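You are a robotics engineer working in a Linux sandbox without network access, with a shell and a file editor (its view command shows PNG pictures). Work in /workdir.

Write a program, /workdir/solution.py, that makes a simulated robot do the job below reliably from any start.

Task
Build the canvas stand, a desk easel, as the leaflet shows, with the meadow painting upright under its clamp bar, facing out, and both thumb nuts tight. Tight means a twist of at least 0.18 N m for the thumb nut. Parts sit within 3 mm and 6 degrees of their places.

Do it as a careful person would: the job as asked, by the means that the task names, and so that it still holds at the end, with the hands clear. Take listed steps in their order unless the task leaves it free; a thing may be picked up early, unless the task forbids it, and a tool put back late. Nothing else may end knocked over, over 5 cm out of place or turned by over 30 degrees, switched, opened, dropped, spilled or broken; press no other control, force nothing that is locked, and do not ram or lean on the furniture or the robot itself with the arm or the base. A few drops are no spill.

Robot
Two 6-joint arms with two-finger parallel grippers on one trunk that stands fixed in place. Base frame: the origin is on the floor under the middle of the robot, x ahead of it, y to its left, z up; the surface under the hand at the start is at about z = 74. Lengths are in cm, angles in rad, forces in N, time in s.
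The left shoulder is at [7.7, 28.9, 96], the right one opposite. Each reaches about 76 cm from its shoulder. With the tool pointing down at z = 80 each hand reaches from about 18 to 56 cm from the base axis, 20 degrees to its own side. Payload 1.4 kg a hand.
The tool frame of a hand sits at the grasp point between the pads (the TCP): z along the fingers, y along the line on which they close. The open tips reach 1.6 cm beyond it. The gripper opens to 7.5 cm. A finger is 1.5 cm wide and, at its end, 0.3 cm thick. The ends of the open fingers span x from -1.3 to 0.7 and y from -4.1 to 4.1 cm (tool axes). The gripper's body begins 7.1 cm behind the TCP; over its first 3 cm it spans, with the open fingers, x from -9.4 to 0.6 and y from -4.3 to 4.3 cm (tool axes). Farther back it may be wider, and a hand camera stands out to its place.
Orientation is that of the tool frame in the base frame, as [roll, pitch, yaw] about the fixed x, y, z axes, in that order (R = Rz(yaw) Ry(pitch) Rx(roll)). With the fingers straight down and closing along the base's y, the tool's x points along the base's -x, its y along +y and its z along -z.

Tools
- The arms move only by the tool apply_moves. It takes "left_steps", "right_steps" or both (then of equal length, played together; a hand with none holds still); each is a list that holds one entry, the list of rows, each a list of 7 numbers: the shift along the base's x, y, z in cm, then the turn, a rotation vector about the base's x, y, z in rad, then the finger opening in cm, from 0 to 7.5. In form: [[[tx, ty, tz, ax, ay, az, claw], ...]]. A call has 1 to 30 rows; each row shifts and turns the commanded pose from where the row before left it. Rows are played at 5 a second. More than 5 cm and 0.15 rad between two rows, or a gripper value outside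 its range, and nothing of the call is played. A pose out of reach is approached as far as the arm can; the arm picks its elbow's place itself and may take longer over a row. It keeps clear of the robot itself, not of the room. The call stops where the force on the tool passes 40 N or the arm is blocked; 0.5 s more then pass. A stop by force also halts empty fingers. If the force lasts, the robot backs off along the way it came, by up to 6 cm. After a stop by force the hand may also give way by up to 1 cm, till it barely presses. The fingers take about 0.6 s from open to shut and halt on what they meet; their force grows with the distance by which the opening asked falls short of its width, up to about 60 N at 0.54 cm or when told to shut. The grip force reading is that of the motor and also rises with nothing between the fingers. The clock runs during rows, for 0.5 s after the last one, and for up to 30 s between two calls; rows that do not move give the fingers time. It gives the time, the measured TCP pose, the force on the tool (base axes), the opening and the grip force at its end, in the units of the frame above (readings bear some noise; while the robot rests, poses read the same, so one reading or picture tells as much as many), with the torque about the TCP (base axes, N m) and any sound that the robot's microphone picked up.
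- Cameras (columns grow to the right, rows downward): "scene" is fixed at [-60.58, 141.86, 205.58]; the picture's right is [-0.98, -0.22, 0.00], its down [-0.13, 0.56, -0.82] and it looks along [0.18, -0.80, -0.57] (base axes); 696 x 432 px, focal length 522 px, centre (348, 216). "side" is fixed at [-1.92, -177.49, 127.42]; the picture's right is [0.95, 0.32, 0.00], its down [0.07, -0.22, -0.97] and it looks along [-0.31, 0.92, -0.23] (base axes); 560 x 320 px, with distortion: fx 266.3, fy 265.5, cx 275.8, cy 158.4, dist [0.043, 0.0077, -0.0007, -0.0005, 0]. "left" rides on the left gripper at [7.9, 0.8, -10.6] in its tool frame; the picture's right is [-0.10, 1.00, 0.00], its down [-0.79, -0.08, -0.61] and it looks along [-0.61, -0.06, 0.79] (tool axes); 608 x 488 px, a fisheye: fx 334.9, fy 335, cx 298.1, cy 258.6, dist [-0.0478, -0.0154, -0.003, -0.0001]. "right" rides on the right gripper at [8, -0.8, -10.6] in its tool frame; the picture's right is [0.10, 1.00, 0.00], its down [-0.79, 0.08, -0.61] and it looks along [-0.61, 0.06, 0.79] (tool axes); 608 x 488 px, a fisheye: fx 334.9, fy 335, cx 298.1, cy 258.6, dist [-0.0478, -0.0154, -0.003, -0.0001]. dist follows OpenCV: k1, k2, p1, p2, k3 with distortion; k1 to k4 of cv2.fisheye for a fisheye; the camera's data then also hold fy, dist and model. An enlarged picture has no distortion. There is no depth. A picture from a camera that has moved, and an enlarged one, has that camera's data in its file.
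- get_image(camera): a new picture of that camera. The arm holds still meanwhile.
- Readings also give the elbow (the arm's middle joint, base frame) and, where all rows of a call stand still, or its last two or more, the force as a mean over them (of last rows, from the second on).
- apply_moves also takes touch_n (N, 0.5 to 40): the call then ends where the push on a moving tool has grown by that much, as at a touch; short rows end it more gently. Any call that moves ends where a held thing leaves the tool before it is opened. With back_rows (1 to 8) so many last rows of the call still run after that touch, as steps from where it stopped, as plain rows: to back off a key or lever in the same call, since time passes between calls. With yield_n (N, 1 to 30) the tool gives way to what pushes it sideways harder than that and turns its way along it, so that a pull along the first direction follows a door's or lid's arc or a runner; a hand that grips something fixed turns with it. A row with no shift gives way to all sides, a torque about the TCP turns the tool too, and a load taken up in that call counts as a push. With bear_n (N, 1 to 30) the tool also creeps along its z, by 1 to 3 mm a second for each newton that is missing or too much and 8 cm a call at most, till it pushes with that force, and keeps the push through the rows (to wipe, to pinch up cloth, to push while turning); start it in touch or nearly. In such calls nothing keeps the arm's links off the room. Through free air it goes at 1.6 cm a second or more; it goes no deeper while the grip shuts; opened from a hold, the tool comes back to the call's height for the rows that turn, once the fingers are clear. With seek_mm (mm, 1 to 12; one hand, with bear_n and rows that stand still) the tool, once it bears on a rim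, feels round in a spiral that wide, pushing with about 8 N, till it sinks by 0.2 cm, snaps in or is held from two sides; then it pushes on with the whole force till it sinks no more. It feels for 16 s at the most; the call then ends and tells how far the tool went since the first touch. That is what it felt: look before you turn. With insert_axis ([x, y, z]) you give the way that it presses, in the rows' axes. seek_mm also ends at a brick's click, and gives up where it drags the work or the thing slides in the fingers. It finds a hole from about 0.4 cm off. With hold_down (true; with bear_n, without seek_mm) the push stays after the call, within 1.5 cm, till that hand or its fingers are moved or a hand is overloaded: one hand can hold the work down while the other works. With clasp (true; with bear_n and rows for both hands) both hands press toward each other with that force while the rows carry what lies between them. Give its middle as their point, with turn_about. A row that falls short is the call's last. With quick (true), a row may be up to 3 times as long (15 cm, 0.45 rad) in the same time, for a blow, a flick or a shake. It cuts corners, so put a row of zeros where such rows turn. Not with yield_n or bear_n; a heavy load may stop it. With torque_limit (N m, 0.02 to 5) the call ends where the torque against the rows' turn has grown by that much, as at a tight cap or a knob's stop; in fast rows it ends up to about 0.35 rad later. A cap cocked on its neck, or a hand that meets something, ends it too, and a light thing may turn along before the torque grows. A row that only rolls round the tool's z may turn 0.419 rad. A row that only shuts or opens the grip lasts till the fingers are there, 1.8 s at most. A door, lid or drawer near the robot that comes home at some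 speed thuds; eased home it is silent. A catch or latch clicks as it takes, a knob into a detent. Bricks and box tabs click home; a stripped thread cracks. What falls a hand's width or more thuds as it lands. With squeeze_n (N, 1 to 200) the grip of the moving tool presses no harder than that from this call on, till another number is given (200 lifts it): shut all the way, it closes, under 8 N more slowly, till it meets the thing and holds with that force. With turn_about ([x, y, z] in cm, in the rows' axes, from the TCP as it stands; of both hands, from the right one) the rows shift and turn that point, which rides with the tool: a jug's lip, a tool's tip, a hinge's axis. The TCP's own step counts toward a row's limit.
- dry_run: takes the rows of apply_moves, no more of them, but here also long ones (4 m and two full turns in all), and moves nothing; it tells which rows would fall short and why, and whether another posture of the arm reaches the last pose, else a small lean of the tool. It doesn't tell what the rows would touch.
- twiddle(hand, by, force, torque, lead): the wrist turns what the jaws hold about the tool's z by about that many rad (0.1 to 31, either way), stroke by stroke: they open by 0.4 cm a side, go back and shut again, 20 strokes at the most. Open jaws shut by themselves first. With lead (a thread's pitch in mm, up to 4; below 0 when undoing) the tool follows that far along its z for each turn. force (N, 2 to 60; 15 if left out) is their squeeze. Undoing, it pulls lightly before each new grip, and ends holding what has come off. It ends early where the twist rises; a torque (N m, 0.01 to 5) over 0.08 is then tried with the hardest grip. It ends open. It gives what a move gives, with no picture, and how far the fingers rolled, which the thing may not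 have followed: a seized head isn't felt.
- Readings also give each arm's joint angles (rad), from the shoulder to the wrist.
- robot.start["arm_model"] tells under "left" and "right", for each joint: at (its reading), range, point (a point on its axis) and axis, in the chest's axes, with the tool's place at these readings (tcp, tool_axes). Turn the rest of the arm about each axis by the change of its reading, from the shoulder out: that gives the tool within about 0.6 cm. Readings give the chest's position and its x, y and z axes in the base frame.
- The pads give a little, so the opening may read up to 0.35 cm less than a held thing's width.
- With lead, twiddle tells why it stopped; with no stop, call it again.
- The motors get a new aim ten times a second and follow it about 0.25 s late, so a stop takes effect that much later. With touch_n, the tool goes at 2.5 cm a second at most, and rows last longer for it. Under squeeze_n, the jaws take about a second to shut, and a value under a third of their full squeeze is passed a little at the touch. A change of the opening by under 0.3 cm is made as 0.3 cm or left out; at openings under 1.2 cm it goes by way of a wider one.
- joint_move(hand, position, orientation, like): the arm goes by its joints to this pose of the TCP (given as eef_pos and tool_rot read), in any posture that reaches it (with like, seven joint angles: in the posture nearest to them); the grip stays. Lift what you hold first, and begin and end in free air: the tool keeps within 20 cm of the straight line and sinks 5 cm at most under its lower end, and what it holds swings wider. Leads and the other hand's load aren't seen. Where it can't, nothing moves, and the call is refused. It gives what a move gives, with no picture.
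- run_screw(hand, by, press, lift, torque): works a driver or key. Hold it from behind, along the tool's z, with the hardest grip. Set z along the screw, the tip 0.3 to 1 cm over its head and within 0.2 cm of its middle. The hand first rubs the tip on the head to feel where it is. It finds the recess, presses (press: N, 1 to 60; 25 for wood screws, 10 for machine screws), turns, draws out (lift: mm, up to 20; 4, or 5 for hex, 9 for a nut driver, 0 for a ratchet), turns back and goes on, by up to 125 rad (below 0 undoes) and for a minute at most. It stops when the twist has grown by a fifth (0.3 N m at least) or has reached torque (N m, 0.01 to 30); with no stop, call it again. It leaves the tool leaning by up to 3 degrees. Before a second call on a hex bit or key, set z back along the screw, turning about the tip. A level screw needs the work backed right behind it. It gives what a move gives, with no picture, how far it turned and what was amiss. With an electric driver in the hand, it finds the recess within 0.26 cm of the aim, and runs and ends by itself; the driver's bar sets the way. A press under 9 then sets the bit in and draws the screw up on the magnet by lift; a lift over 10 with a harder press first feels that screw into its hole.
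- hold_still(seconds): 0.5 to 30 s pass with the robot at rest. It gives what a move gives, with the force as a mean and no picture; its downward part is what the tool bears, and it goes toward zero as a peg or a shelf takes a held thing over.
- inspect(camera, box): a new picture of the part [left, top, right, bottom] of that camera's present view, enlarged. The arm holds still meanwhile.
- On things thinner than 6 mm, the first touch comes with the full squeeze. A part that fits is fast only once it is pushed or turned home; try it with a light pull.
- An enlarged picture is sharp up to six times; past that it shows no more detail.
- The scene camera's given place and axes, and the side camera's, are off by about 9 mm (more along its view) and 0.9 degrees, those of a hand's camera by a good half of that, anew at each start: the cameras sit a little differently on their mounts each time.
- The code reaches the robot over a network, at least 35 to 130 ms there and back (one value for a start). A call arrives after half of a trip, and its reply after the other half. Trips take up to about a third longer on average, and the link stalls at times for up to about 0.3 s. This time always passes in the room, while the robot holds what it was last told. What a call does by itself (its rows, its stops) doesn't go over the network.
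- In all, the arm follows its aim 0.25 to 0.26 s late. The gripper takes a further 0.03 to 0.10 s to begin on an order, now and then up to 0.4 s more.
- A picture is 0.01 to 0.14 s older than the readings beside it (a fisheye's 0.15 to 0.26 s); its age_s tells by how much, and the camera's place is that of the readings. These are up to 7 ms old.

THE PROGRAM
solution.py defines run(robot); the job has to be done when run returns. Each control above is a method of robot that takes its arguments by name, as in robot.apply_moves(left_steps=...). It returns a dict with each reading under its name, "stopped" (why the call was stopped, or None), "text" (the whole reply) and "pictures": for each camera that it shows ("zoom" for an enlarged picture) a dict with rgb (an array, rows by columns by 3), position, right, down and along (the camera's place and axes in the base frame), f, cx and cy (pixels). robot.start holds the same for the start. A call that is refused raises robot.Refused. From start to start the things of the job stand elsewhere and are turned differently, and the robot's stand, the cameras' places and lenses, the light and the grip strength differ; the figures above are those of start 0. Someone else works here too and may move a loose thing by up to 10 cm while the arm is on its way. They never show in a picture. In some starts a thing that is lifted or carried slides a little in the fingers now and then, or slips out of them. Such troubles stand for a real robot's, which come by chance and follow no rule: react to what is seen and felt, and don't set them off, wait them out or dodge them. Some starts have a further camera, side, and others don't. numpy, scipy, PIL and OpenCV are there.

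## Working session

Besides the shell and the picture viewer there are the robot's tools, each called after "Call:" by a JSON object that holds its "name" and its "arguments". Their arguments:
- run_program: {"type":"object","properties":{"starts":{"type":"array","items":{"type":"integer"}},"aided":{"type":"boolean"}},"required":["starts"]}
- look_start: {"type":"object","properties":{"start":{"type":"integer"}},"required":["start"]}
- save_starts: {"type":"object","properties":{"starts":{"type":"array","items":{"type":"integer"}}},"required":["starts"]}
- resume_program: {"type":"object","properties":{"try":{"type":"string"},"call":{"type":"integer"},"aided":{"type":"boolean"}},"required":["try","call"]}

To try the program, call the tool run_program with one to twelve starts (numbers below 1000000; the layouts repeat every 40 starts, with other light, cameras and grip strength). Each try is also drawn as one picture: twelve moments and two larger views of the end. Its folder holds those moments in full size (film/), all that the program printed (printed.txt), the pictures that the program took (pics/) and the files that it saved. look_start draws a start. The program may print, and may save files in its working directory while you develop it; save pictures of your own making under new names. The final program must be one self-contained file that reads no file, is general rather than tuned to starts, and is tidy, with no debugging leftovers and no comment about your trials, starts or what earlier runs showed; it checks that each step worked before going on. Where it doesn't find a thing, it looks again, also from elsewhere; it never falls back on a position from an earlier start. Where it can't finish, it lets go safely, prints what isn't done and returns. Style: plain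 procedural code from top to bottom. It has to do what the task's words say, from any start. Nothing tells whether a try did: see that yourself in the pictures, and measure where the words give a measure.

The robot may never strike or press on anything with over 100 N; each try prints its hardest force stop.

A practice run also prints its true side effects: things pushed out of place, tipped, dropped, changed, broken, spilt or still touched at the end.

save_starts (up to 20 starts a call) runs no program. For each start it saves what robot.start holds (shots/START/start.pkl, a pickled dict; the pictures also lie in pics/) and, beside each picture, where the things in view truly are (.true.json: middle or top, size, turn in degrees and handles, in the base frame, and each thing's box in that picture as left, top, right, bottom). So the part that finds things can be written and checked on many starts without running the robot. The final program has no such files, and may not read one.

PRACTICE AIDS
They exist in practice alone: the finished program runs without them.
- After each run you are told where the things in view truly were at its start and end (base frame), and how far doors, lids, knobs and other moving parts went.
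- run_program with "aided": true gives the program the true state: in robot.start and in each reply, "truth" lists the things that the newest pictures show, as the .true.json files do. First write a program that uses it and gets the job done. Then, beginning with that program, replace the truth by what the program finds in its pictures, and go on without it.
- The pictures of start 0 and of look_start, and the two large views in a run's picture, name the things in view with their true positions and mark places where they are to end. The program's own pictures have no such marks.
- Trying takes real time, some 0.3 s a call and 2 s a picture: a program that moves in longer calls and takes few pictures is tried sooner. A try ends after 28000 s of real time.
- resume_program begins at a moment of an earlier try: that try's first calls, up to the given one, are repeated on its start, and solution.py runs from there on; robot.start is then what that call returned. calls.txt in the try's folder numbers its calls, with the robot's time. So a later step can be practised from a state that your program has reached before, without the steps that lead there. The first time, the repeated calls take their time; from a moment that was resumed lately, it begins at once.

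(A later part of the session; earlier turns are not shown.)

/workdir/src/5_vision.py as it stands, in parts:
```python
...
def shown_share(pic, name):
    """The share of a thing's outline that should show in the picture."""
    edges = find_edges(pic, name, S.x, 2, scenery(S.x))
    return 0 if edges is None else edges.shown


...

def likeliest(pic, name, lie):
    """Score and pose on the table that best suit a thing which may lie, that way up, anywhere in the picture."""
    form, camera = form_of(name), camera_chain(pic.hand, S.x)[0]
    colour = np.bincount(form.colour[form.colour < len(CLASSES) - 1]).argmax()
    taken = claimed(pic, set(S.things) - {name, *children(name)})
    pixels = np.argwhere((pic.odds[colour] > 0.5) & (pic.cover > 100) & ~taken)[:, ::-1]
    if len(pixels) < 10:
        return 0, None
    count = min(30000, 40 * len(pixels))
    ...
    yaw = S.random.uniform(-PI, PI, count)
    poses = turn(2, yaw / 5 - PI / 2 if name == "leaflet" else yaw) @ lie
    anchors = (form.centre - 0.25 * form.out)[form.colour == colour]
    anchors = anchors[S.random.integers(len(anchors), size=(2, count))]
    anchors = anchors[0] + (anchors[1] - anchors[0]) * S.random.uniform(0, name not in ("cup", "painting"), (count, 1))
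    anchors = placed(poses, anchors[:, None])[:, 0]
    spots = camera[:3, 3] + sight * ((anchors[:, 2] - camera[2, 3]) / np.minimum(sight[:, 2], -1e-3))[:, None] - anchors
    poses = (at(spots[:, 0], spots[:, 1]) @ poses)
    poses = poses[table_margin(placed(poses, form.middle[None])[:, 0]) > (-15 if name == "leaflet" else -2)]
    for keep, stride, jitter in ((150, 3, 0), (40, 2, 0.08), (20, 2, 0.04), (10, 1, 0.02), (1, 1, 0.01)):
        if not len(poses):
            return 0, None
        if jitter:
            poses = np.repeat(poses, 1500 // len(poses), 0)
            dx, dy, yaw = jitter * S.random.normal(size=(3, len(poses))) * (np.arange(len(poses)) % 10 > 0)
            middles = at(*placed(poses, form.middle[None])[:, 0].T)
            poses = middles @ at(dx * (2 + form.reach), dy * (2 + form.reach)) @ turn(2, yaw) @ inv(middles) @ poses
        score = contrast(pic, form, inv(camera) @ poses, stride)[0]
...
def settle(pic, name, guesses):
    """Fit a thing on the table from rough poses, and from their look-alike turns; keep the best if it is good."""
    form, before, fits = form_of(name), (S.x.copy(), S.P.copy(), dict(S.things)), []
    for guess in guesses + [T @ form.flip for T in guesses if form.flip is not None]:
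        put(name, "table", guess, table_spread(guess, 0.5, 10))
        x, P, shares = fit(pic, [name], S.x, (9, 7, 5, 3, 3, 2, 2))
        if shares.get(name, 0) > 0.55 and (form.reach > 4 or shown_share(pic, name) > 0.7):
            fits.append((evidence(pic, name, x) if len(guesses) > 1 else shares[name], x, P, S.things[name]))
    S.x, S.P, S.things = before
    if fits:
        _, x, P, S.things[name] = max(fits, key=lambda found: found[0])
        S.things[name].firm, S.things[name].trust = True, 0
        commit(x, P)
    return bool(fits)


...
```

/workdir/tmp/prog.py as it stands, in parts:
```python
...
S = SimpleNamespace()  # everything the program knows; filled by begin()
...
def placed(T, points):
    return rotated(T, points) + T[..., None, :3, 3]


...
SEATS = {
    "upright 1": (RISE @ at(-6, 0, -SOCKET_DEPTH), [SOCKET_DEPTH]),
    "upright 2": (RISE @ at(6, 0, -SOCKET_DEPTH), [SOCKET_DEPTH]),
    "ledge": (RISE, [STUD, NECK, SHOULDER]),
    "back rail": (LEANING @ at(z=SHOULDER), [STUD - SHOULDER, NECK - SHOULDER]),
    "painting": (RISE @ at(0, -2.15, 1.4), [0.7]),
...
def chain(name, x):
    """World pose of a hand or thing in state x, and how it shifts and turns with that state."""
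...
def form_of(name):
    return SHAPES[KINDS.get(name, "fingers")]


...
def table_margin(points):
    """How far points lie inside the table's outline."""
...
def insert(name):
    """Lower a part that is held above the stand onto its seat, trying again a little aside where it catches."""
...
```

```bash
cd /workdir && cat src/8b_mount.py src/8c_screw.py src/9_main.py
```

```text
# ------------------------------------------------------------------------------------ putting it together

ROCKING = shifted(spread((0.006, 0.009, 0.02), (0.04, 0.02, 0.02)), inv(PIVOT))
SEARCH = [(0, 0), (0, 0), (0, 0.12), (0, -0.12), (0.12, 0), (-0.12, 0)]
LOWEST = {"painting": -0.05, "cup": -0.25, "nut": THREAD - 0.3}  # aims for the parts that are not pressed home


def at_rest(name, lift=0.0):
    """The parent, pose and covariance of a part that has been left on the stand."""
    if name in UPRIGHTS:
        return "base", where("base") @ LEANING @ inv(RISE) @ SEATS[name][0], ROCKING
    if name == "painting":  # its foot is at the ledge's lip and it leans on the back rail
        return "base", where("base") @ SEATS[name][0] @ at(0, -0.2, 0.05) @ turn(0, -0.06), spread((0.02, 0.01, 0.01), 0.15)
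    return "base", where("base") @ SEATS[name][0] @ at(z=lift), spread(0.01, (0.15, 0.12, 0.05))


def mounted(name):
    return name in S.things and S.things[name].parent == "base"


def confirm(name, lift=0.0):
    """Look from several sides whether a part is on its seat; if it is not, it counts as lost."""
    put(name, *at_rest(name, lift))
    for _ in range(4):
        pic = view(middle_of(name))
        if pic and pic.shares.get(name, 0) > GOOD:
            return True
    forget(name)
    return False


def watch_stand(hand):
    """Look at the stand after it may have been shifted."""
    loosen("base", table_spread(where("base"), 0.04, 0.4))
    look(hand)


def seat_now(name, lift=0.0):
    """Where a part has to be at some height over its seat, going by the stand as it really is."""
    base, seat = where("base"), SEATS[name][0] @ at(z=lift)
    height = (inv(RISE) @ seat)[2, 3] + SOCKET_DEPTH
    if name in BARS:
        left, right = (where(upright) @ at(z=height) for upright in UPRIGHTS)
        T = aimed((left + right)[:3, 3] / 2, (base @ seat)[:3, 2], (right - left)[:3, 3])
        return T @ at(z=(inv(T) @ base @ seat)[2, 3])
    if KINDS[name] == "nut":
        return where(name.replace("nut", "upright")) @ at(z=height)
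    return base @ seat


def joints_of(name):
    """The points of a part, in its own axes, that have to meet the stand."""
    return np.array([[-6.0, 0, 0], [6, 0, 0]]) if name in BARS + ("painting",) else np.zeros((1, 3))


def height_of(name):
    return (inv(seat_now(name)) @ where(name))[2, 3]


def misfit(name):
    """How far each joint of a part is off its way to the seat (x, y) and above the seat (z)."""
    height = height_of(name)
    return placed(inv(seat_now(name, height)) @ where(name), joints_of(name)) - joints_of(name) + height * Z


def post_watcher(name, gate, across):
    """Put the free hand's camera where it sees the joints, either across the working hand's line of sight or along it."""
    hand = holder(name)
    watcher, poses = OTHER[hand], np.array([seat_now(name, lift) for lift in (gate + 0.4, gate + 3, gate / 2, 0)])
    points = placed(poses[0], (joints_of(name)[:, None] + [[0, 0, -0.8], [0, 0, -0.1], [0, 0, 0.5]]).reshape(-1, 3))
    busy = reach(hand, tool_for(name, poses))[0]
    set_claw(watcher, 7.5)
    postures, eyes, scores = viewpoints(watcher, points, (17, 34), (-0.1, 0.8), np.vstack([busy, true_joints(hand)]))
    sights, axis = eyes - points.mean(0), poses[0][:3, 2]
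    own = unit(np.cross(axis, (tool_for(name, poses[0]) @ S.arm[hand].mount)[:3, 3] - points.mean(0)))
    bearing = np.abs(unit(sights) @ (own if across else np.cross(axis, own)))
    go_to_best(watcher, postures, scores * (0.2 + bearing) / np.sqrt(length(sights)) * S.random.uniform(0.85, 1, len(scores)))


def watch(name, closely, touched=False):
    """Look at a held part and the stand with both cameras.  Tells whether the watcher made the part out."""
    hand = holder(name)
    loosen(name, slack(name) / (16 if touched else 200))
    if touched:
        S.P[SLOT["base"], SLOT["base"]] += table_spread(where("base"), 0.01, 0.1)
        for part in children("base"):
            put(part, *at_rest(part))
    share = look(OTHER[hand]).shares.get(name, 0)
    look(hand)
    for point in placed(where(name), joints_of(name)) if closely else ():
        look(OTHER[hand], point, 4.5)
    return share > GOOD


def tool_over_seat(name, lift, aside=(0, 0)):
    """The tool pose that holds a part at a height over its seat."""
    T = seat_now(name, lift) @ at(*aside)
    if form_of(name).round:
        T = aimed(T[:3, 3], T[:3, 2], where(name)[:3, 0])
    return tool_for(name, T)


def line_up(name, gate, aside, within):
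    """Creep down to just over a gate, correcting on the way; the joints stick and slip, so it takes some goes."""
    hand = holder(name)
    for lift in gate + np.array([0.7, 0.55, 0.45, 0.35, 0.3, 0.25, 0.25]):
        off = misfit(name) - (*aside, 0)
        dbg('   line_up',off.ravel())
        if length(off[:, :2]).max() < within and off[:, 2].max() < gate + 0.65:
            return
        lift = min(lift, max(off[:, 2].mean() - 0.1, gate + 0.15))
        straight(hand, between(where(hand), tool_over_seat(name, lift, aside), 0.8), 0.3)


def sink(name, lowest, aside):
    """Lower a held part toward a height over its seat until something holds it up; then ease the push.
    Sideways errors are trimmed only while nothing guides the part, so that no force builds up."""
    hand, level, gates, resistance = holder(name), height_of(name), SEATS[name][1], 0
    aim, axis, free = where(hand), seat_now(name)[:3, 2], np.array(S.reply[hand + "_ft_force"])
    while level > lowest:
        if height_of(name) > gates[0] - 0.1 or name == "painting":
            aim = between(aim, tool_for(name, where(name) @ at(z=level - height_of(name))), 0.6)
        ahead = max([gate for gate in gates if gate < level + 0.7] + [0])
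        stride = np.clip(level - ahead - 0.35, 0.4, np.interp(resistance, (0.35, 0.7), (3, 0.4)))
        level, start = max(level - stride, lowest), aim
        aim = tool_over_seat(name, level, (0, -0.4) if name == "painting" and level < 0.35 else aside)
        if straight(hand, aim, 0.15 * stride + 0.05, start, touch_n=14):
            return
        lag, push = height_of(name) - level, dot(S.reply[hand + "_ft_force"] - free, axis)
        dbg('   sink',round(level,2),'lag',round(lag,2),'push',round(push,1),misfit(name).ravel(),S.reply[hand + "_ft_force"])
        resistance = lag + 0.08 * push
        if resistance > 0.95:
            break
    straight(hand, between(aim, where(hand), 0.8), start=aim)


def present(name, use):
    """Fetch a part and hold it above its seat."""
    fetch(name, use)
    hand = holder(name)
    retwin(name, inv(form_of(name).twins[use(hand, present_grip(name)).argmin()]))
    for part in children("base"):
        put(part, *at_rest(part))
    travel(hand, reach(hand, tool_for(name, where("base") @ SEATS[name][0] @ seat_path(name)[-1]))[0])
    look(hand)


def approach(name, gate, aside, again):
    """Hold a part over a gate, see from two bearings where it is, and line it up."""
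    hand, tight = holder(name), name in ("head rail", *NUTS)
    post_watcher(name, gate, across=False)
    look(OTHER[hand])
    if glide(hand, tool_over_seat(name, gate + 1.1, aside), 0.3, tries=1) > 1.5:
        raise Trouble(f"the {name} cannot be held over its place")
    watch(name, tight or again, again)
    for _ in range(3):
        post_watcher(name, gate, across=True)
        if watch(name, tight or again):
            break
    line_up(name, gate, aside, 0.08 if tight else 0.14)


def insert(name):
    """Lower a part that is held above the stand onto its seat, trying again a little aside where it catches."""
    hand, gates = holder(name), SEATS[name][1]
    gate, tried = gates[0], []
    while len(tried) < 14 and tried.count(gate) < len(SEARCH):
        aside = SEARCH[tried.count(gate)] if gate else (0, 0)
        if gate:
            approach(name, gate, aside, bool(tried))
        else:
            glide(hand, tool_over_seat(name, height_of(name) + 0.2), 0.2, tries=1)
        tried.append(gate)
        sink(name, LOWEST.get(KINDS[name], -0.5), aside)
        watch(name, name == "head rail", True)
        off, grace = misfit(name), 0.03 * tried.count(gate)
        dbg('   after sink',off.ravel())
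        if off[:, 2].max() < (0.95 if name in NUTS else 0.24 + grace) and abs(off[0, 0]) < (0.1 + grace if name == "painting" else 0.6):
            return
        gate = max([gate for gate in gates if abs(gate - off[:, 2].max()) < 0.5 or name == "painting"] + [0])
        gate = gates[0] if off[:, 2].max() > gates[0] or length(off[:, :2]).max() > 0.8 else gate
    raise Trouble(f"the {name} does not go onto its place")


def draw_off(name):
    """Take a held part back up the way it came."""
    hand, rise = holder(name), max(SEATS[name][1][0] + 2 - misfit(name)[:, 2].min(), 0)
    glide(hand, at(*rise * seat_now(name)[:3, 2]) @ where(hand), 0.3, tries=1)


def mount(name):
    """Put a part on its seat and see that it stays there."""
    def use(hand, grips):
        return seat_cost(hand, name, where("base"), layout(name), grips)

    present(name, use)
    try:
        insert(name)
    except Trouble:
        if holder(name):
            S.shunned[holder(name)].append(reach(holder(name), tool_over_seat(name, 0))[0])
            draw_off(name)
            change_grip(name, use)
            raise
        back_out()
        if confirm(name, THREAD * (name in NUTS)):
            return
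        raise
    lift = THREAD * (name in NUTS)
    if let_go(name, *at_rest(name, lift)).shares.get(name, 0) < GOOD and not confirm(name, lift):
        raise Trouble(f"the {name} did not stay on its place")


# ------------------------------------------------------------------------------------ the thumb nuts

NUT_GRIP = at(z=1.1 + PAD[2]) @ turn(0, PI)
NUT_WIDTH = 2.6
LEAD = 0.1 / (2 * PI)  # how far a nut sinks for each rad
TIGHT = 0.3  # N m as read at the wrist; the task's 0.18 with room for the joints' friction


def round_nut(hand, name, angles):
    """Tool poses with the fingers round a nut, at angles about its stud."""
    place = where(name)[:3, 3]
    return aimed(place, seat_now(name)[:3, 2], S.arm[hand].root[:3, 3] - place) @ turn(2, angles) @ NUT_GRIP


def stroke_range(hand, name):
    """First and last angle of the longest stroke that a hand can give a nut."""
    angles = np.arange(2.2, -2.25, -0.1)
    poses = round_nut(hand, name, angles)
    stations = np.stack([poses @ at(z=height_of(name)), poses, poses @ at(z=-2.5)])
    free = np.isfinite(path_cost(hand, stations, NUT_WIDTH + PLAY, layout(name, "head rail", *UPRIGHTS), 0.5))
    runs = np.split(angles, np.nonzero(~free)[0])
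    longest = max(runs, key=len)[1:]
    return longest[[0, -1]] if len(longest) > 6 else np.zeros(2)


def swing(hand, name, angle, pace, **options):
    """Turn the hand about a nut's stud to an angle; turning clockwise, it takes the nut down the thread."""
    x = (inv(round_nut(hand, name, 0.0) @ inv(NUT_GRIP)) @ where(hand))[:2, 0]
    now = np.arctan2(x[1], x[0])
    angles = np.linspace(now, angle, int(abs(angle - now) / 0.1) + 2)
    drop = np.clip(LEAD * (now - angles), 0, max(height_of(name), 0))
    joints = reach(hand, round_nut(hand, name, angles) @ at(z=drop))[0]
    joints += np.linspace(1, 0, len(joints))[:, None] * (true_joints(hand) - joints[0])
    S.things[name].pose = S.things[name].pose @ at(z=-drop[-1])
    return follow(hand, joints[1:], pace, **options)


def tighten(hand, name, first):
    """Turn a nut on in small steps until the twist is high enough.  Returns the twist, or 0 if it stays loose."""
    twists = [0.0] * 5
    for angle in first - 0.05 * np.arange(1, 12):
        swing(hand, name, angle, 0.3)
        twists.append(dot(np.array(S.reply[hand + "_wrist_torque"]), seat_now(name)[:3, 2]))
        if np.mean(twists[-2:]) > TIGHT or np.mean(twists[-5:]) > 0.85 * TIGHT:
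            return max(twists)
    return 0


def screw(name):
    """Run a nut down its stud with a light grip, stroke by stroke, and tighten it with a firm one."""
    hand = max(HANDS, key=lambda hand: np.ptp(stroke_range(hand, name)))
    (first, last), firm = stroke_range(hand, name), False
    if first == last:
        raise Trouble(f"the {name} cannot be turned where it is")
    set_claw(hand, NUT_WIDTH + PLAY)
    travel(OTHER[hand], HOME[OTHER[hand]])
    travel(hand, reach(hand, round_nut(hand, name, first) @ at(z=-2.5))[0])
    for stroke in range(70):
        if stroke % 4 == 0 or firm:
            loosen(name, spread(0.01, (0.06, 0.06, 0.1)))
            look(hand)
        if apart(where(hand), round_nut(hand, name, first))[0] > 0.16:
            glide(hand, round_nut(hand, name, first), 0.3, tries=2)
        set_claw(hand, 0, 200 if firm else 12)
        if abs(S.arm[hand].opening - NUT_WIDTH) > 0.4:
            break
        twist = tighten(hand, name, first) if firm else 0
        firm = not firm and (swing(hand, name, last, 2, quick=True, torque_limit=0.15) or height_of(name) < 0.02)
        set_claw(hand, NUT_WIDTH + PLAY)
        if twist:
            glide(hand, where(hand) @ at(z=-3), tries=1)
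            watch_stand(hand)
            if height_of(name) > 0.4:
                raise Trouble(f"the {name} binds above the head rail")
            print(f"The {name} is tightened to about {twist:.2f} N m.")
            return
        swing(hand, name, first, 2.5, quick=True)
    set_claw(hand, NUT_WIDTH + PLAY)
    glide(hand, where(hand) @ at(z=-3), tries=1)
    confirm(name, height_of(name))
    raise Trouble(f"the {name} does not get tight")


# ------------------------------------------------------------------------------------ the job

def begin(robot):
    start = robot.start
    S.robot, S.random, S.things, S.arm, S.last_seen = robot, np.random.default_rng(0), {}, {}, {}
    S.x, S.P = np.zeros(STATE), np.diag(np.r_[ARM_SPREAD, ARM_SPREAD, np.zeros(STATE - 72)] ** 2)
    S.floor = np.stack(grid(np.arange(MAP_CELLS[0]) + 10.0, np.arange(MAP_CELLS[1]) - 75.0, [TABLE_Z]), -1)
    S.handled, S.tumbled, S.shunned, S.site, S.setbacks = set(), set(), {hand: [] for hand in HANDS}, None, 0
    S.grey_votes = np.zeros(len(S.floor))
    for hand in HANDS:
        lens, joints = start["pictures"][hand], read_joints(start, hand)
        root = at(*start["chest position"]) @ at(6, 30 * SIDE[hand])
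        mount = inv(arm_frames(root, joints)[-1]) @ aimed(lens["position"], lens["along"], lens["right"])
        S.arm[hand] = SimpleNamespace(root=root, mount=mount, joints=joints, grey=None, claw=7.5, hold=0.0)
    note(start)


def back_out():
    """Draw both hands away from whatever they are close to."""
    for hand in HANDS:
        if travel_gap(hand, true_joints(hand)[None], layout())[0] < 1.5:
            ways = np.array([backed(where(hand), 4), at(z=4) @ where(hand), where(hand) @ at(z=-4)])
            joints, room = reach(hand, ways)
            with suppress(Trouble):
                straight(hand, ways[np.argmax(travel_gap(hand, joints, layout()) - 9 * (room < 0))], 0.3)


def persist(step, *arguments):
    """Do a step; after a setback back out and do it anew."""
    for S.setbacks in range(7):
        try:
            return step(*arguments)
        except Trouble as trouble:
            print(f"Setback: {trouble}.")
            back_out()
    raise Trouble("there were too many setbacks")


def build(name):
    find("base")
    if not mounted(name):
        mount(name)
    if name in NUTS:
        screw(name)


def run(robot):
    begin(robot)
    done = []
    try:
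        survey()
        persist(place_base)
        persist(gather)
        for name in SEATS:
            persist(build, name)
            done.append(name)
    except (Trouble, robot.Refused) as trouble:
        print(f"Giving up: {trouble}.")
    for step, *arguments in [(set_aside, name) for name in SEATS] + [(travel, hand, HOME[hand]) for hand in HANDS]:
        with suppress(Trouble, robot.Refused):
            persist(step, *arguments)
    missing = [name for name in SEATS if name not in done]
    print("Not done: " + ", ".join(missing) + "." if missing else "The stand is built.")
```

```bash
cd /workdir && cat > tmp/ed.py <<'EOF'
def sub(f, old, new, n=1):
    p='/workdir/src/'+f; s=open(p).read()
    assert s.count(old)==n, (f, s.count(old), old)
    open(p,'w').write(s.replace(old,new))
EOF
cat dev/build.sh dev/hook.py dev/trace.py dev/simall.sh dev/survall.sh dev/fin.py; cat tmp/f6.py | head -50
```

```text
#!/bin/bash
# build.sh [extra.py] [RUN CALL]
cd /workdir && cat $(LC_ALL=C ls src/[0-9]*.py) > tmp/prog.py && cat tmp/prog.py dev/hook.py dev/trace.py > solution.py
[ -n "$1" ] && [ "$1" != "-" ] && cat "$1" >> solution.py
[ -n "$2" ] && echo "RESUME=('$(basename $(ls -d runs/$2*))',$3)" >> solution.py
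python3 -m py_compile solution.py


# =============================== DEV HOOK (never in the final program)
import pickle, time, os, copy, traceback, builtins
np.set_printoptions(precision=2, suppress=True, linewidth=200)
D = SimpleNamespace(n=0, log=[], truth=None, t0=time.time(), clock=0, pics=0)
TN={'easel base':'base','easel upright':'upright','easel ledge':'ledge','back rail':'back rail','clamp bar':'clamp bar','head rail':'head rail','thumb nut':'nut','small brush cup':'cup','poppy meadow painting':'painting','canvas rest':'rest','leaflet':'leaflet'}
_f=open('dbg.txt','w')
def dbg(*a):
    builtins.print(f'[{D.n:4d} {D.clock:6.1f}]',*a,file=_f,flush=True)
def print(*a):
    builtins.print(f'[{D.n}]',*a); dbg('PRINT',*a)
class Proxy:
    def __init__(s,r): s.r=r; s.start=r.start; s.Refused=r.Refused
    def __getattr__(s,name):
        f=getattr(s.r,name)
        def call(**kw):
            if time.time()-D.t0>LIMIT: raise SystemError('dev time limit')
            rep=f(**kw); D.n+=1
            D.clock=rep.get('clock',D.clock)
            if rep.get('truth') is not None: D.truth=rep['truth']
            D.log.append((D.n,name,kw,{k:v for k,v in rep.items() if k!='pictures'}))
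            if rep.get('stopped'): dbg('STOPPED',name,rep['stopped'])
            return rep
        return call
def snapshot():
    return copy.deepcopy({k:v for k,v in vars(S).items() if k not in('robot',)})
def overlay(pic,scale=1.5):
    im=cv2.resize(pic.lens['rgb'][:,:,::-1],None,fx=scale,fy=scale,interpolation=cv2.INTER_CUBIC)
    sol=scenery(S.x) if S.things else None
    for n in list(S.things):
        e=find_edges(pic,n,S.x,2,sol)
        if e is None: continue
        u=project(pic.lens,placed(relative_chain(pic,n,S.x)[0],e.points))
        good=(np.abs(e.offset)<1.3)*e.weight*np.clip(e.agree/0.15,0,1)/np.where(e.rim,1,.4)
        for p,g,r in zip((u+.5)*scale-.5,good,e.rim):
            cv2.circle(im,(int(p[0]*16),int(p[1]*16)),int(13*scale**.5),((255,0,255) if r else (255,255,0)) if g>.5 else (0,0,255),-1,cv2.LINE_AA,4)
    return im[::-1,::-1].copy()
def box_centre(n):
    p=placed(where(n),form_of(n).skin); return (p.min(0)+p.max(0))/2
def compare(names=None):
    if not D.truth: return ''
    th=D.truth['things'] if isinstance(D.truth,dict) else D.truth
    out=[]
    for n in (names or S.things):
        c=[t for t in th if TN.get(t['name'])==KINDS[n] and 'centre' in t]
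        if c and n in S.things:
            d=min((middle_of(n)-np.array(t['centre']) for t in c),key=length)
            out.append(f'{n}:({d[0]:.1f},{d[1]:.1f},{d[2]:.1f})')
    return ' '.join(out)
_absorb=absorb
def absorb(pic,*a,**k):
    t=time.time()
    os.makedirs('st',exist_ok=True)
    pickle.dump((pic.hand,pic.lens,{k_:v for k_,v in snapshot().items() if k_ not in('floor','grey_votes','reply')},a,k),open(f'st/{D.n:04d}.pkl','wb'))
    before={n:relative_chain(pic,n,S.x)[0] for n in S.things}
    sh=_absorb(pic,*a,**k)
    mv={n:length((relative_chain(pic,n,S.x)[0]@at(*form_of(n).middle)-before[n]@at(*form_of(n).middle))[:3,3]) for n in sh if n in S.things}
    dbg('absorb',pic.hand,'zoom' if pic.lens.get('model')!='fisheye' else '',' '.join(f'{n}={v:.2f}'+(f'/{mv[n]:.2f}' if n in mv else '') for n,v in sh.items()),f'{time.time()-t:.1f}s')
    os.makedirs('ov',exist_ok=True); cv2.imwrite(f'ov/{D.n:04d}.jpg',overlay(pic),[1,85])
    return sh
_discover=discover
def discover(pic,name,*a,**k):
    r=_discover(pic,name,*a,**k); dbg('  discover',name,r,np.round(where(name)[2,:3]) if r else '',compare([name]) if name in S.things else '')
    if name in S.things: cv2.imwrite(f'ov/{D.n:04d}.jpg',overlay(pic),[1,85])
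    return r
def checkpoint(tag):
    dbg('CHECKPOINT',tag,compare()); pickle.dump(snapshot(),open(f'ck_{D.n}.pkl','wb'))
def traced(name,ck=False):
    f=globals().get(name)
    if f is None: return
    def g(*a,**k):
        t=time.time(); args=' '.join(str(v) for v in a if isinstance(v,(str,int,float)))
        if ck: checkpoint(name+' '+args)
        dbg('>',name,args)
        try: r=f(*a,**k)
        except Trouble as e:
            dbg('<',name,args,'TROUBLE',e); raise
        dbg('<',name,args,r if isinstance(r,(str,float,bool,int)) else '',f'{time.time()-t:.1f}s'); return r
    globals()[name]=g
_begin=begin
def begin(robot):
    if RESUME:
        vars(S).update(pickle.load(open(f'/workdir/runs/{RESUME[0]}/ck_{RESUME[1]}.pkl','rb'))); D.n=RESUME[1]
        robot.start=pickle.load(open(f'/workdir/runs/{RESUME[0]}/start.pkl','rb')); S.robot=robot
    else: _begin(robot)
    pickle.dump(robot.start,open('start.pkl','wb'))
_run=run
def run(robot):
    try: _run(Proxy(robot))
    except Exception:
        dbg(traceback.format_exc()); raise
    finally:
        checkpoint('end'); pickle.dump(D.log,open('log.pkl','wb')); builtins.print('calls',D.n,'clock',D.clock,'real',round(time.time()-D.t0))
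RESUME=None
LIMIT=4500
for _n in ('survey','place_base','clear_site','present','take','hand_over','put_down','mount','drag','screw'): traced(_n,True)
for _n in ('choose_site','fetch','find','view','post_watcher','next_move','let_go','confirm','tighten'): traced(_n)
_glide=glide
def glide(hand,goal,*a,**k):
    n=D.n; r=_glide(hand,goal,*a,**k); e=step_of(inv(goal)@where(hand))
    dbg(f'  glide {hand} calls {D.n-n} err',(where(hand)-goal)[:3,3],np.degrees(e[:3]),'F',S.reply[hand+'_ft_force']); return r
_set_claw=set_claw
def set_claw(hand,o,*a):
    _set_claw(hand,o,*a); dbg(f'  claw {hand} {o:.2f} ->',S.arm[hand].opening,S.reply[hand+'_grasp_force'])
export OMP_NUM_THREADS=1 OPENBLAS_NUM_THREADS=1; cd /workdir
L=${@:-$(seq 0 39)}
echo $L | tr ' ' '\n' | xargs -P 2 -n 2 python3 dev/simplan.py > tmp/s0.txt 2>&1; sort -n tmp/s0.txt | sed 's/upright/up/g; s/backrail/back/g; s/headrail/head/g; s/clampbar/clamp/g; s/painting/pt/g'
export OMP_NUM_THREADS=1 OPENBLAS_NUM_THREADS=1; cd /workdir
python3 -c "
import sys; sys.path.insert(0,'dev')
from surv import RUNS; print('\n'.join(RUNS))" | xargs -P 2 -n 4 python3 dev/surv.py ${1:-0} > tmp/s1.txt 2>&1; sort tmp/s1.txt
import sys,pickle,re,glob; sys.path.insert(0,'/workdir/dev')
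from tools import *
# true offsets from the seats at the end of aided runs
for r in sorted(glob.glob('/workdir/runs/'+sys.argv[1]+'*')):
    if not os.path.exists(r+'/log.pkl'): continue
    log=pickle.load(open(r+'/log.pkl','rb')); last={}
    for n,name,kw,rep in log:
        for t in (rep.get('truth') or []):
            if t['name'] in TN and 'centre' in t:
                k=TN[t['name']]; last.setdefault(k,[]); 
        cur={}
        for t in (rep.get('truth') or []):
            if t['name'] in TN and 'centre' in t: cur.setdefault(TN[t['name']],[]).append(t)
        for k,v in cur.items():
            if len(v)==(2 if k in('nut','upright') else 1): last[k]=v
    b=last['base'][0]; B=at(*b['centre'][:2],74)@turn(2,np.radians(b['yaw'])); out=[]
    for nm in SEATS:
        if not last.get(KINDS[nm]): continue
        seat=B@SEATS[nm][0]; c=placed(seat,form_of(nm).middle[None])[0]
        d=min((rotated(inv(seat),np.array(t['centre'])-c) for t in last[KINDS[nm]]),key=length)
        out.append(f'{nm[:5]}({d[0]:.2f},{d[1]:.2f},{d[2]:.2f})')
    print(os.path.basename(r),' '.join(out))
import sys; sys.path.insert(0,'/workdir/dev')
from surv import *
rows=[]
for r in sys.argv[2:]:
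    one(r,0); tp=truth_poses(int(r.split('start')[1])%40)
    for i,(h,lens,arms) in enumerate(shots_of(r)):
        if i%3: continue
        for g in HANDS: note_joints(g,arms[g][0]); S.arm[g].opening=arms[g][1]
        pic=prepare(h,lens); absorb(pic)
        for name in ('base','ledge','clamp bar','upright 1','back rail','head rail','cup','nut 1','painting'):
            if name not in S.things: continue
            for masked in (0,1):
                st=deepcopy((S.x,S.P,S.things)); old=where(name); oldm=middle_of(name)
                _cl=G.claimed
                if masked: m=_cl(pic,S.things); G.claimed=lambda p,n:m
                sc,T=likeliest(pic,name,at(z=REST_FLOOR*(name=='painting'))@form_of(name).lies[0]); G.claimed=_cl
                if sc>0.2:
                    put(name,'table',T,table_spread(T,0.5,10)); x,P,sh=fit(pic,[name],S.x,(9,7,5,3,3,2,2))
                    if sh.get(name,0)>0.5:
                        Tf=chain(name,x)[0]; m=placed(Tf,form_of(name).middle[None])[0]
                        c=contrast(pic,form_of(name),(inv(camera_chain(pic.hand,x)[0])@Tf)[None])[0][0]
                        e=find_edges(pic,name,x,2,scenery(x)); tab=pic.odds[0][cell(pic,e.target+4*e.normal)][e.rim].mean() if e else 0
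                        rows.append((r,i,name,masked,length(m-oldm)<2,sc,sh[name],c,tab,evidence(pic,name,x),e.shown if e else 0,length(m-camera_chain(h,x)[0][:3,3]),table_margin(m[None])[0],*m[:2]))
                S.x,S.P,S.things=st
pickle.dump(rows,open(sys.argv[1],'wb'))
```

```bash
cd /workdir && python3 - <<'EOF'
import sys; sys.path.insert(0,'tmp')
from ed import sub
sub('5_vision.py','''    poses = poses[table_margin(placed(poses, form.middle[None])[:, 0]) > (-15 if name == "leaflet" else -2)]
''','''    poses = poses[over_table(name, poses)]
''')
sub('5_vision.py','''def likeliest(pic, name, lie):''','''def over_table(name, poses):
    """Whether a thing can lie in these poses, going by the map of the table; its edges are easily taken for parts."""
    margin = table_margin(placed(poses, form_of(name).middle[None])[..., 0, :])
    return margin > (-15 if name == "leaflet" else -2 if name in S.handled or name == "rest" else 1)


def likeliest(pic, name, lie):''')
sub('5_vision.py','''        if shares.get(name, 0) > 0.55 and (form.reach > 4 or shown_share(pic, name) > 0.7):
''','''        in_view = shown_share(pic, name) > (0.7 if form.reach < 4 else 0.3 * (name in SEATS))
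        if shares.get(name, 0) > 0.55 and in_view and over_table(name, chain(name, x)[0]):
''')
EOF
bash dev/build.sh && (time bash dev/survall.sh 0) 2>&1 | cut -c1-200 | tail -45
```

```text
023_start15 0 q 0.84 bad 0.01 rms 0.23 abs 3.0  24s
024_start1 0 q 0.80 bad 0.04 rms 0.24 abs 3.2  26s
024_start14 0 q 0.84 bad 0.00 rms 0.23 abs 0.7  25s
024_start16 0 q 0.81 bad 0.05 rms 0.17 abs 1.8  25s
024_start17 0 q 0.76 bad 0.05 rms 0.38 abs 1.6 head rail:1.0 25s
024_start6 0 q 0.82 bad 0.02 rms 0.22 abs 0.6  25s
024_start8 0 q 0.84 bad 0.02 rms 0.21 abs 1.4  19s
027_start1 0 q 0.80 bad 0.03 rms 0.24 abs 3.0  28s
027_start14 0 q 0.83 bad 0.00 rms 0.27 abs 1.1  24s
027_start16 0 q 0.82 bad 0.03 rms 0.17 abs 2.1  22s
027_start17 0 q 0.75 bad 0.07 rms 0.39 abs 1.8 head rail:1.0 26s
027_start2 0 q 0.81 bad 0.01 rms 0.18 abs 1.1  20s
027_start21 0 q 0.78 bad 0.06 rms 0.72 abs 4.4 clamp bar:0.6 head rail:0.8 nut 2:0.7 ledge:1.3 upright 2:0.6 cup:1.3 32s
027_start25 0 q 0.82 bad 0.01 rms 0.18 abs 1.5  24s
027_start3 0 q 0.81 bad 0.01 rms 0.15 abs 0.9  22s
027_start4 0 q 0.79 bad 0.05 rms 0.18 abs 2.2  29s
027_start5 0 q 0.83 bad 0.03 rms 0.20 abs 1.0  26s
027_start6 0 q 0.83 bad 0.04 rms 0.23 abs 0.6  24s
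027_start7 0 q 0.83 bad 0.03 rms 0.25 abs 1.4  22s
028_start48 0 q 0.81 bad 0.05 rms 0.21 abs 0.8  22s
028_start49 0 q 0.81 bad 0.01 rms 0.26 abs 0.6  20s
028_start50 0 q 0.83 bad 0.04 rms 0.18 abs 0.4  26s
028_start51 0 q 0.84 bad 0.02 rms 0.14 abs 0.7  25s
028_start52 0 q 0.81 bad 0.02 rms 0.19 abs 2.0  23s
028_start53 0 q 0.79 bad 0.02 rms 0.53 abs 2.8 clamp bar:1.6 25s
028_start58 0 q 0.81 bad 0.03 rms 0.31 abs 1.6  25s
028_start59 0 q 0.81 bad 0.07 rms 0.19 abs 2.5  27s
028_start60 0 q 0.83 bad 0.01 rms 0.23 abs 0.6  24s
028_start62 0 q 0.83 bad 0.02 rms 0.16 abs 0.9  24s
028_start63 0 q 0.82 bad 0.03 rms 0.17 abs 1.6  26s
028_start66 0 q 0.83 bad 0.02 rms 0.25 abs 0.7  24s

real	6m28.952s
user	12m19.150s
sys	0m15.658s
```

```bash
cd /workdir && cat dev/fl.sh; grep -E "PRINT|> drag|slid|CHECKPOINT (place_base|present|clear)" runs/027_start6/dbg.txt | cut -c1-150 | head -70
```

```text
#!/bin/bash
# fl.sh RUN from to [width] [keep-regex]: full log with bystanders trimmed
awk -v a=$2 -v b=$3 '{ if (match($0,/^\[ *[0-9]+/)) n=substr($0,2,RLENGTH-1)+0; if (n>=a && n<=b) print }' /workdir/runs/$1/dbg.txt | grep -v -e CHECKP -e discover -e ' find ' -e '< fetch' -e '< present' -e '> fetch' -e '> present' -e next_move | python3 -c "
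import sys,re
keep=sys.argv[1]
for l in sys.stdin:
    if 'absorb' in l: l=re.sub(r'([a-z][a-z ]*?[a-z12])=[-0-9./]+ ',lambda m:m.group(0) if re.search(keep,m.group(1)) else '',l.replace('  ',' ; ').replace('zoom ','zoom ; '))
    print(l.rstrip()[:int(sys.argv[2])])
" "${5:-base}" ${4:-130}
[  27   72.2] CHECKPOINT place_base  base:(0.1,-0.3,0.0) painting:(-0.1,-0.5,0.0) rest:(-0.1,-0.5,-0.0) ledge:(0.1,-0.2,-0.0) clamp bar:(-0.1,-0.5,-0.
[  27   72.2] CHECKPOINT clear_site  base:(0.1,-0.3,0.0) painting:(-0.1,-0.5,0.0) rest:(-0.1,-0.5,-0.0) ledge:(0.1,-0.2,-0.0) clamp bar:(-0.1,-0.5,-0.
[ 104  234.1] CHECKPOINT present upright 1 leaflet:(-1.7,-0.3,-0.0) base:(0.1,-0.1,0.0) painting:(-0.2,-0.4,-0.0) ledge:(0.2,-0.2,-0.1) clamp bar:(-0.
[ 113  247.3] PRINT Setback: the upright 1 left the fingers.
[ 113  247.3] CHECKPOINT present upright 1 leaflet:(-1.7,-0.3,-0.0) base:(0.1,-0.0,0.0) painting:(-0.2,-0.4,-0.0) rest:(-0.2,-0.4,-0.0) ledge:(0.2,-0.
[ 150  313.7] CHECKPOINT present upright 2 leaflet:(-1.7,-0.3,-0.0) base:(0.1,-0.1,0.1) painting:(-0.2,-0.5,-0.0) ledge:(0.2,-0.2,-0.1) clamp bar:(-0.
[ 152  319.5] PRINT Setback: no free way was found for the right hand.
[ 154  328.8] CHECKPOINT present upright 2 base:(0.1,-0.1,0.1) painting:(-0.2,-0.5,-0.0) ledge:(0.2,-0.2,-0.1) clamp bar:(-0.0,-0.5,-0.1) upright 2:(-
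[ 204  417.3] CHECKPOINT present ledge leaflet:(-1.8,-0.3,-0.0) base:(0.1,-0.1,0.1) painting:(-0.2,-0.4,-0.0) rest:(-0.2,-0.4,-0.0) ledge:(0.2,-0.2,-0
[ 382  659.7] CHECKPOINT present back rail base:(-0.1,-0.0,0.2) painting:(-0.1,-0.3,-0.0) rest:(-0.1,-0.3,-0.0) ledge:(-0.1,-0.2,0.0) clamp bar:(0.0,-
[ 448  756.1] PRINT Setback: the back rail does not go onto its place.
[ 449  758.9] CHECKPOINT present back rail base:(-0.1,0.2,0.2) painting:(-0.0,-0.2,-0.0) ledge:(-0.1,0.2,0.1) clamp bar:(0.1,-0.2,-0.1) upright 2:(0.0
[ 499  815.6] CHECKPOINT present painting base:(-0.0,-0.0,0.1) painting:(-0.0,-0.2,-0.0) ledge:(-0.0,-0.2,-0.0) clamp bar:(0.1,-0.2,-0.1) upright 2:(-
[ 573  966.8] CHECKPOINT present clamp bar base:(0.0,0.0,0.1) painting:(0.0,0.1,0.1) rest:(0.1,-0.2,-0.0) ledge:(0.0,0.0,-0.1) clamp bar:(0.1,-0.2,-0.
[ 573  966.8] > drag clamp bar right
[ 581  998.7]    slid [-2.3   1.78] -0.36 [3.3, -1.4, 6.1]
[ 582 1003.5]    slid [-6.13  3.12] -2.41 [0.6, -4.5, 7.8]
[ 590 1017.4] > drag clamp bar right
[ 599 1048.6]    slid [-2.55  1.74] -0.43 [1.0, -1.7, 7.7]
[ 600 1053.3]    slid [-7.42  3.38] -2.06 [5.6, -3.2, 6.1]
[ 607 1065.8] > drag clamp bar right
[ 615 1095.6]    slid [-2.4   1.94] -0.45 [2.3, -1.5, 5.6]
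[ 616 1100.4]    slid [-6.41  3.54] -2.36 [4.3, -3.3, 6.1]
[ 623 1113.1] > drag clamp bar right
[ 632 1142.0]    slid [-2.47  1.76] -0.4 [2.2, -0.7, 6.5]
[ 633 1146.5]    slid [-6.56  3.29] -2.33 [2.1, -2.7, 5.7]
[ 640 1159.7] > drag clamp bar right
[ 649 1189.2]    slid [-2.77  1.73] -0.33 [-0.4, -2.9, 7.6]
[ 650 1193.5]    slid [-6.98  3.38] -2.3 [2.8, -3.2, 6.6]
[ 657 1206.5] > drag clamp bar right
[ 665 1233.2]    slid [-2.52  1.75] -0.45 [0.4, -1.5, 6.6]
[ 666 1238.0]    slid [-6.51  3.06] -2.48 [3.5, -3.1, 6.6]
[ 673 1249.8] > drag clamp bar right
[ 682 1278.9]    slid [-2.48  1.62] -0.48 [4.3, 0.5, 4.9]
[ 683 1283.4]    slid [-6.45  2.95] -2.43 [-1.3, -3.4, 8.8]
[ 690 1296.5] > drag clamp bar right
[ 699 1322.6]    slid [-2.6   1.68] -0.52 [0.7, -0.9, 6.8]
[ 700 1327.1]    slid [-6.74  3.11] -2.43 [0.5, -2.8, 7.2]
[ 707 1336.9] > drag clamp bar right
[ 716 1365.2]    slid [-2.41  1.66] -0.46 [0.7, -2.7, 7.9]
[ 717 1370.0]    slid [-6.55  3.06] -2.39 [2.5, -3.1, 6.2]
[ 724 1383.4] > drag clamp bar right
[ 732 1413.4]    slid [-2.25  1.62] -0.29 [4.9, -0.1, 5.4]
[ 733 1418.2]    slid [-6.24  3.06] -2.25 [4.5, -2.8, 5.6]
[ 737 1423.2] PRINT Setback: no suitable grip was found for the clamp bar.
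[ 738 1427.0] CHECKPOINT present clamp bar base:(-0.2,0.1,0.1) painting:(-0.1,0.2,0.1) rest:(-0.2,-0.2,0.0) ledge:(-0.1,0.1,-0.1) clamp bar:(-0.2,-0.1
[ 742 1435.5] > drag clamp bar right
[ 752 1472.7]    slid [-2.57  1.46] -0.51 [0.3, -2.1, 8.8]
[ 753 1477.2]    slid [-6.83  2.92] -2.36 [3.7, -1.8, 6.8]
[ 760 1487.1] > drag clamp bar right
[ 769 1517.2]    slid [-2.44  1.87] -0.41 [4.3, -1.8, 7.7]
[ 770 1521.8]    slid [-6.51  3.16] -2.32 [5.3, -1.9, 6.3]
[ 777 1534.6] > drag clamp bar right
[ 786 1560.7]    slid [-2.15  2.21] -0.45 [1.4, -1.4, 6.1]
[ 787 1565.0]    slid [-6.1   4.23] -2.41 [3.0, -3.1, 5.8]
[ 794 1575.1] > drag clamp bar right
[ 802 1604.6]    slid [-2.31  1.63] -0.44 [4.0, -0.9, 6.3]
[ 803 1609.1]    slid [-6.4   3.24] -2.28 [3.1, -4.5, 6.8]
[ 810 1619.1] > drag clamp bar right
[ 819 1645.8]    slid [-2.19  1.93] -0.42 [4.2, -1.6, 6.2]
[ 820 1650.3]    slid [-6.12  3.71] -2.4 [1.9, -3.3, 6.8]
[ 827 1663.1] > drag clamp bar right
[ 836 1689.5]    slid [-2.17  1.89] -0.31 [3.2, -1.3, 6.9]
[ 837 1693.9]    slid [-6.24  3.8 ] -2.27 [1.7, -3.1, 6.4]
[ 844 1703.8] > drag clamp bar right
[ 853 1733.9]    slid [-2.02  2.53] -0.38 [1.4, -2.1, 7.4]
[ 854 1737.8]    slid [-5.59  4.95] -2.22 [4.0, -4.7, 6.8]
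[ 861 1751.0] > drag clamp bar right
[ 869 1780.9]    slid [-2.32  1.81] -0.42 [4.2, -1.8, 6.4]
[ 870 1785.7]    slid [-6.22  3.26] -2.31 [5.9, -2.0, 6.2]
```

```bash
cd /workdir && cat tmp/v2.py; python3 tmp/v2.py 6 16 3 25 2>&1 | tail -3
```

```text
import sys; sys.path.insert(0,'/workdir/dev')
from simplan import *
ims=[]
for s in sys.argv[1:]:
    setup(int(s)); ims.append(plan_view(s,4))
mont(ims,'/workdir/tmp/b.png',3)
```

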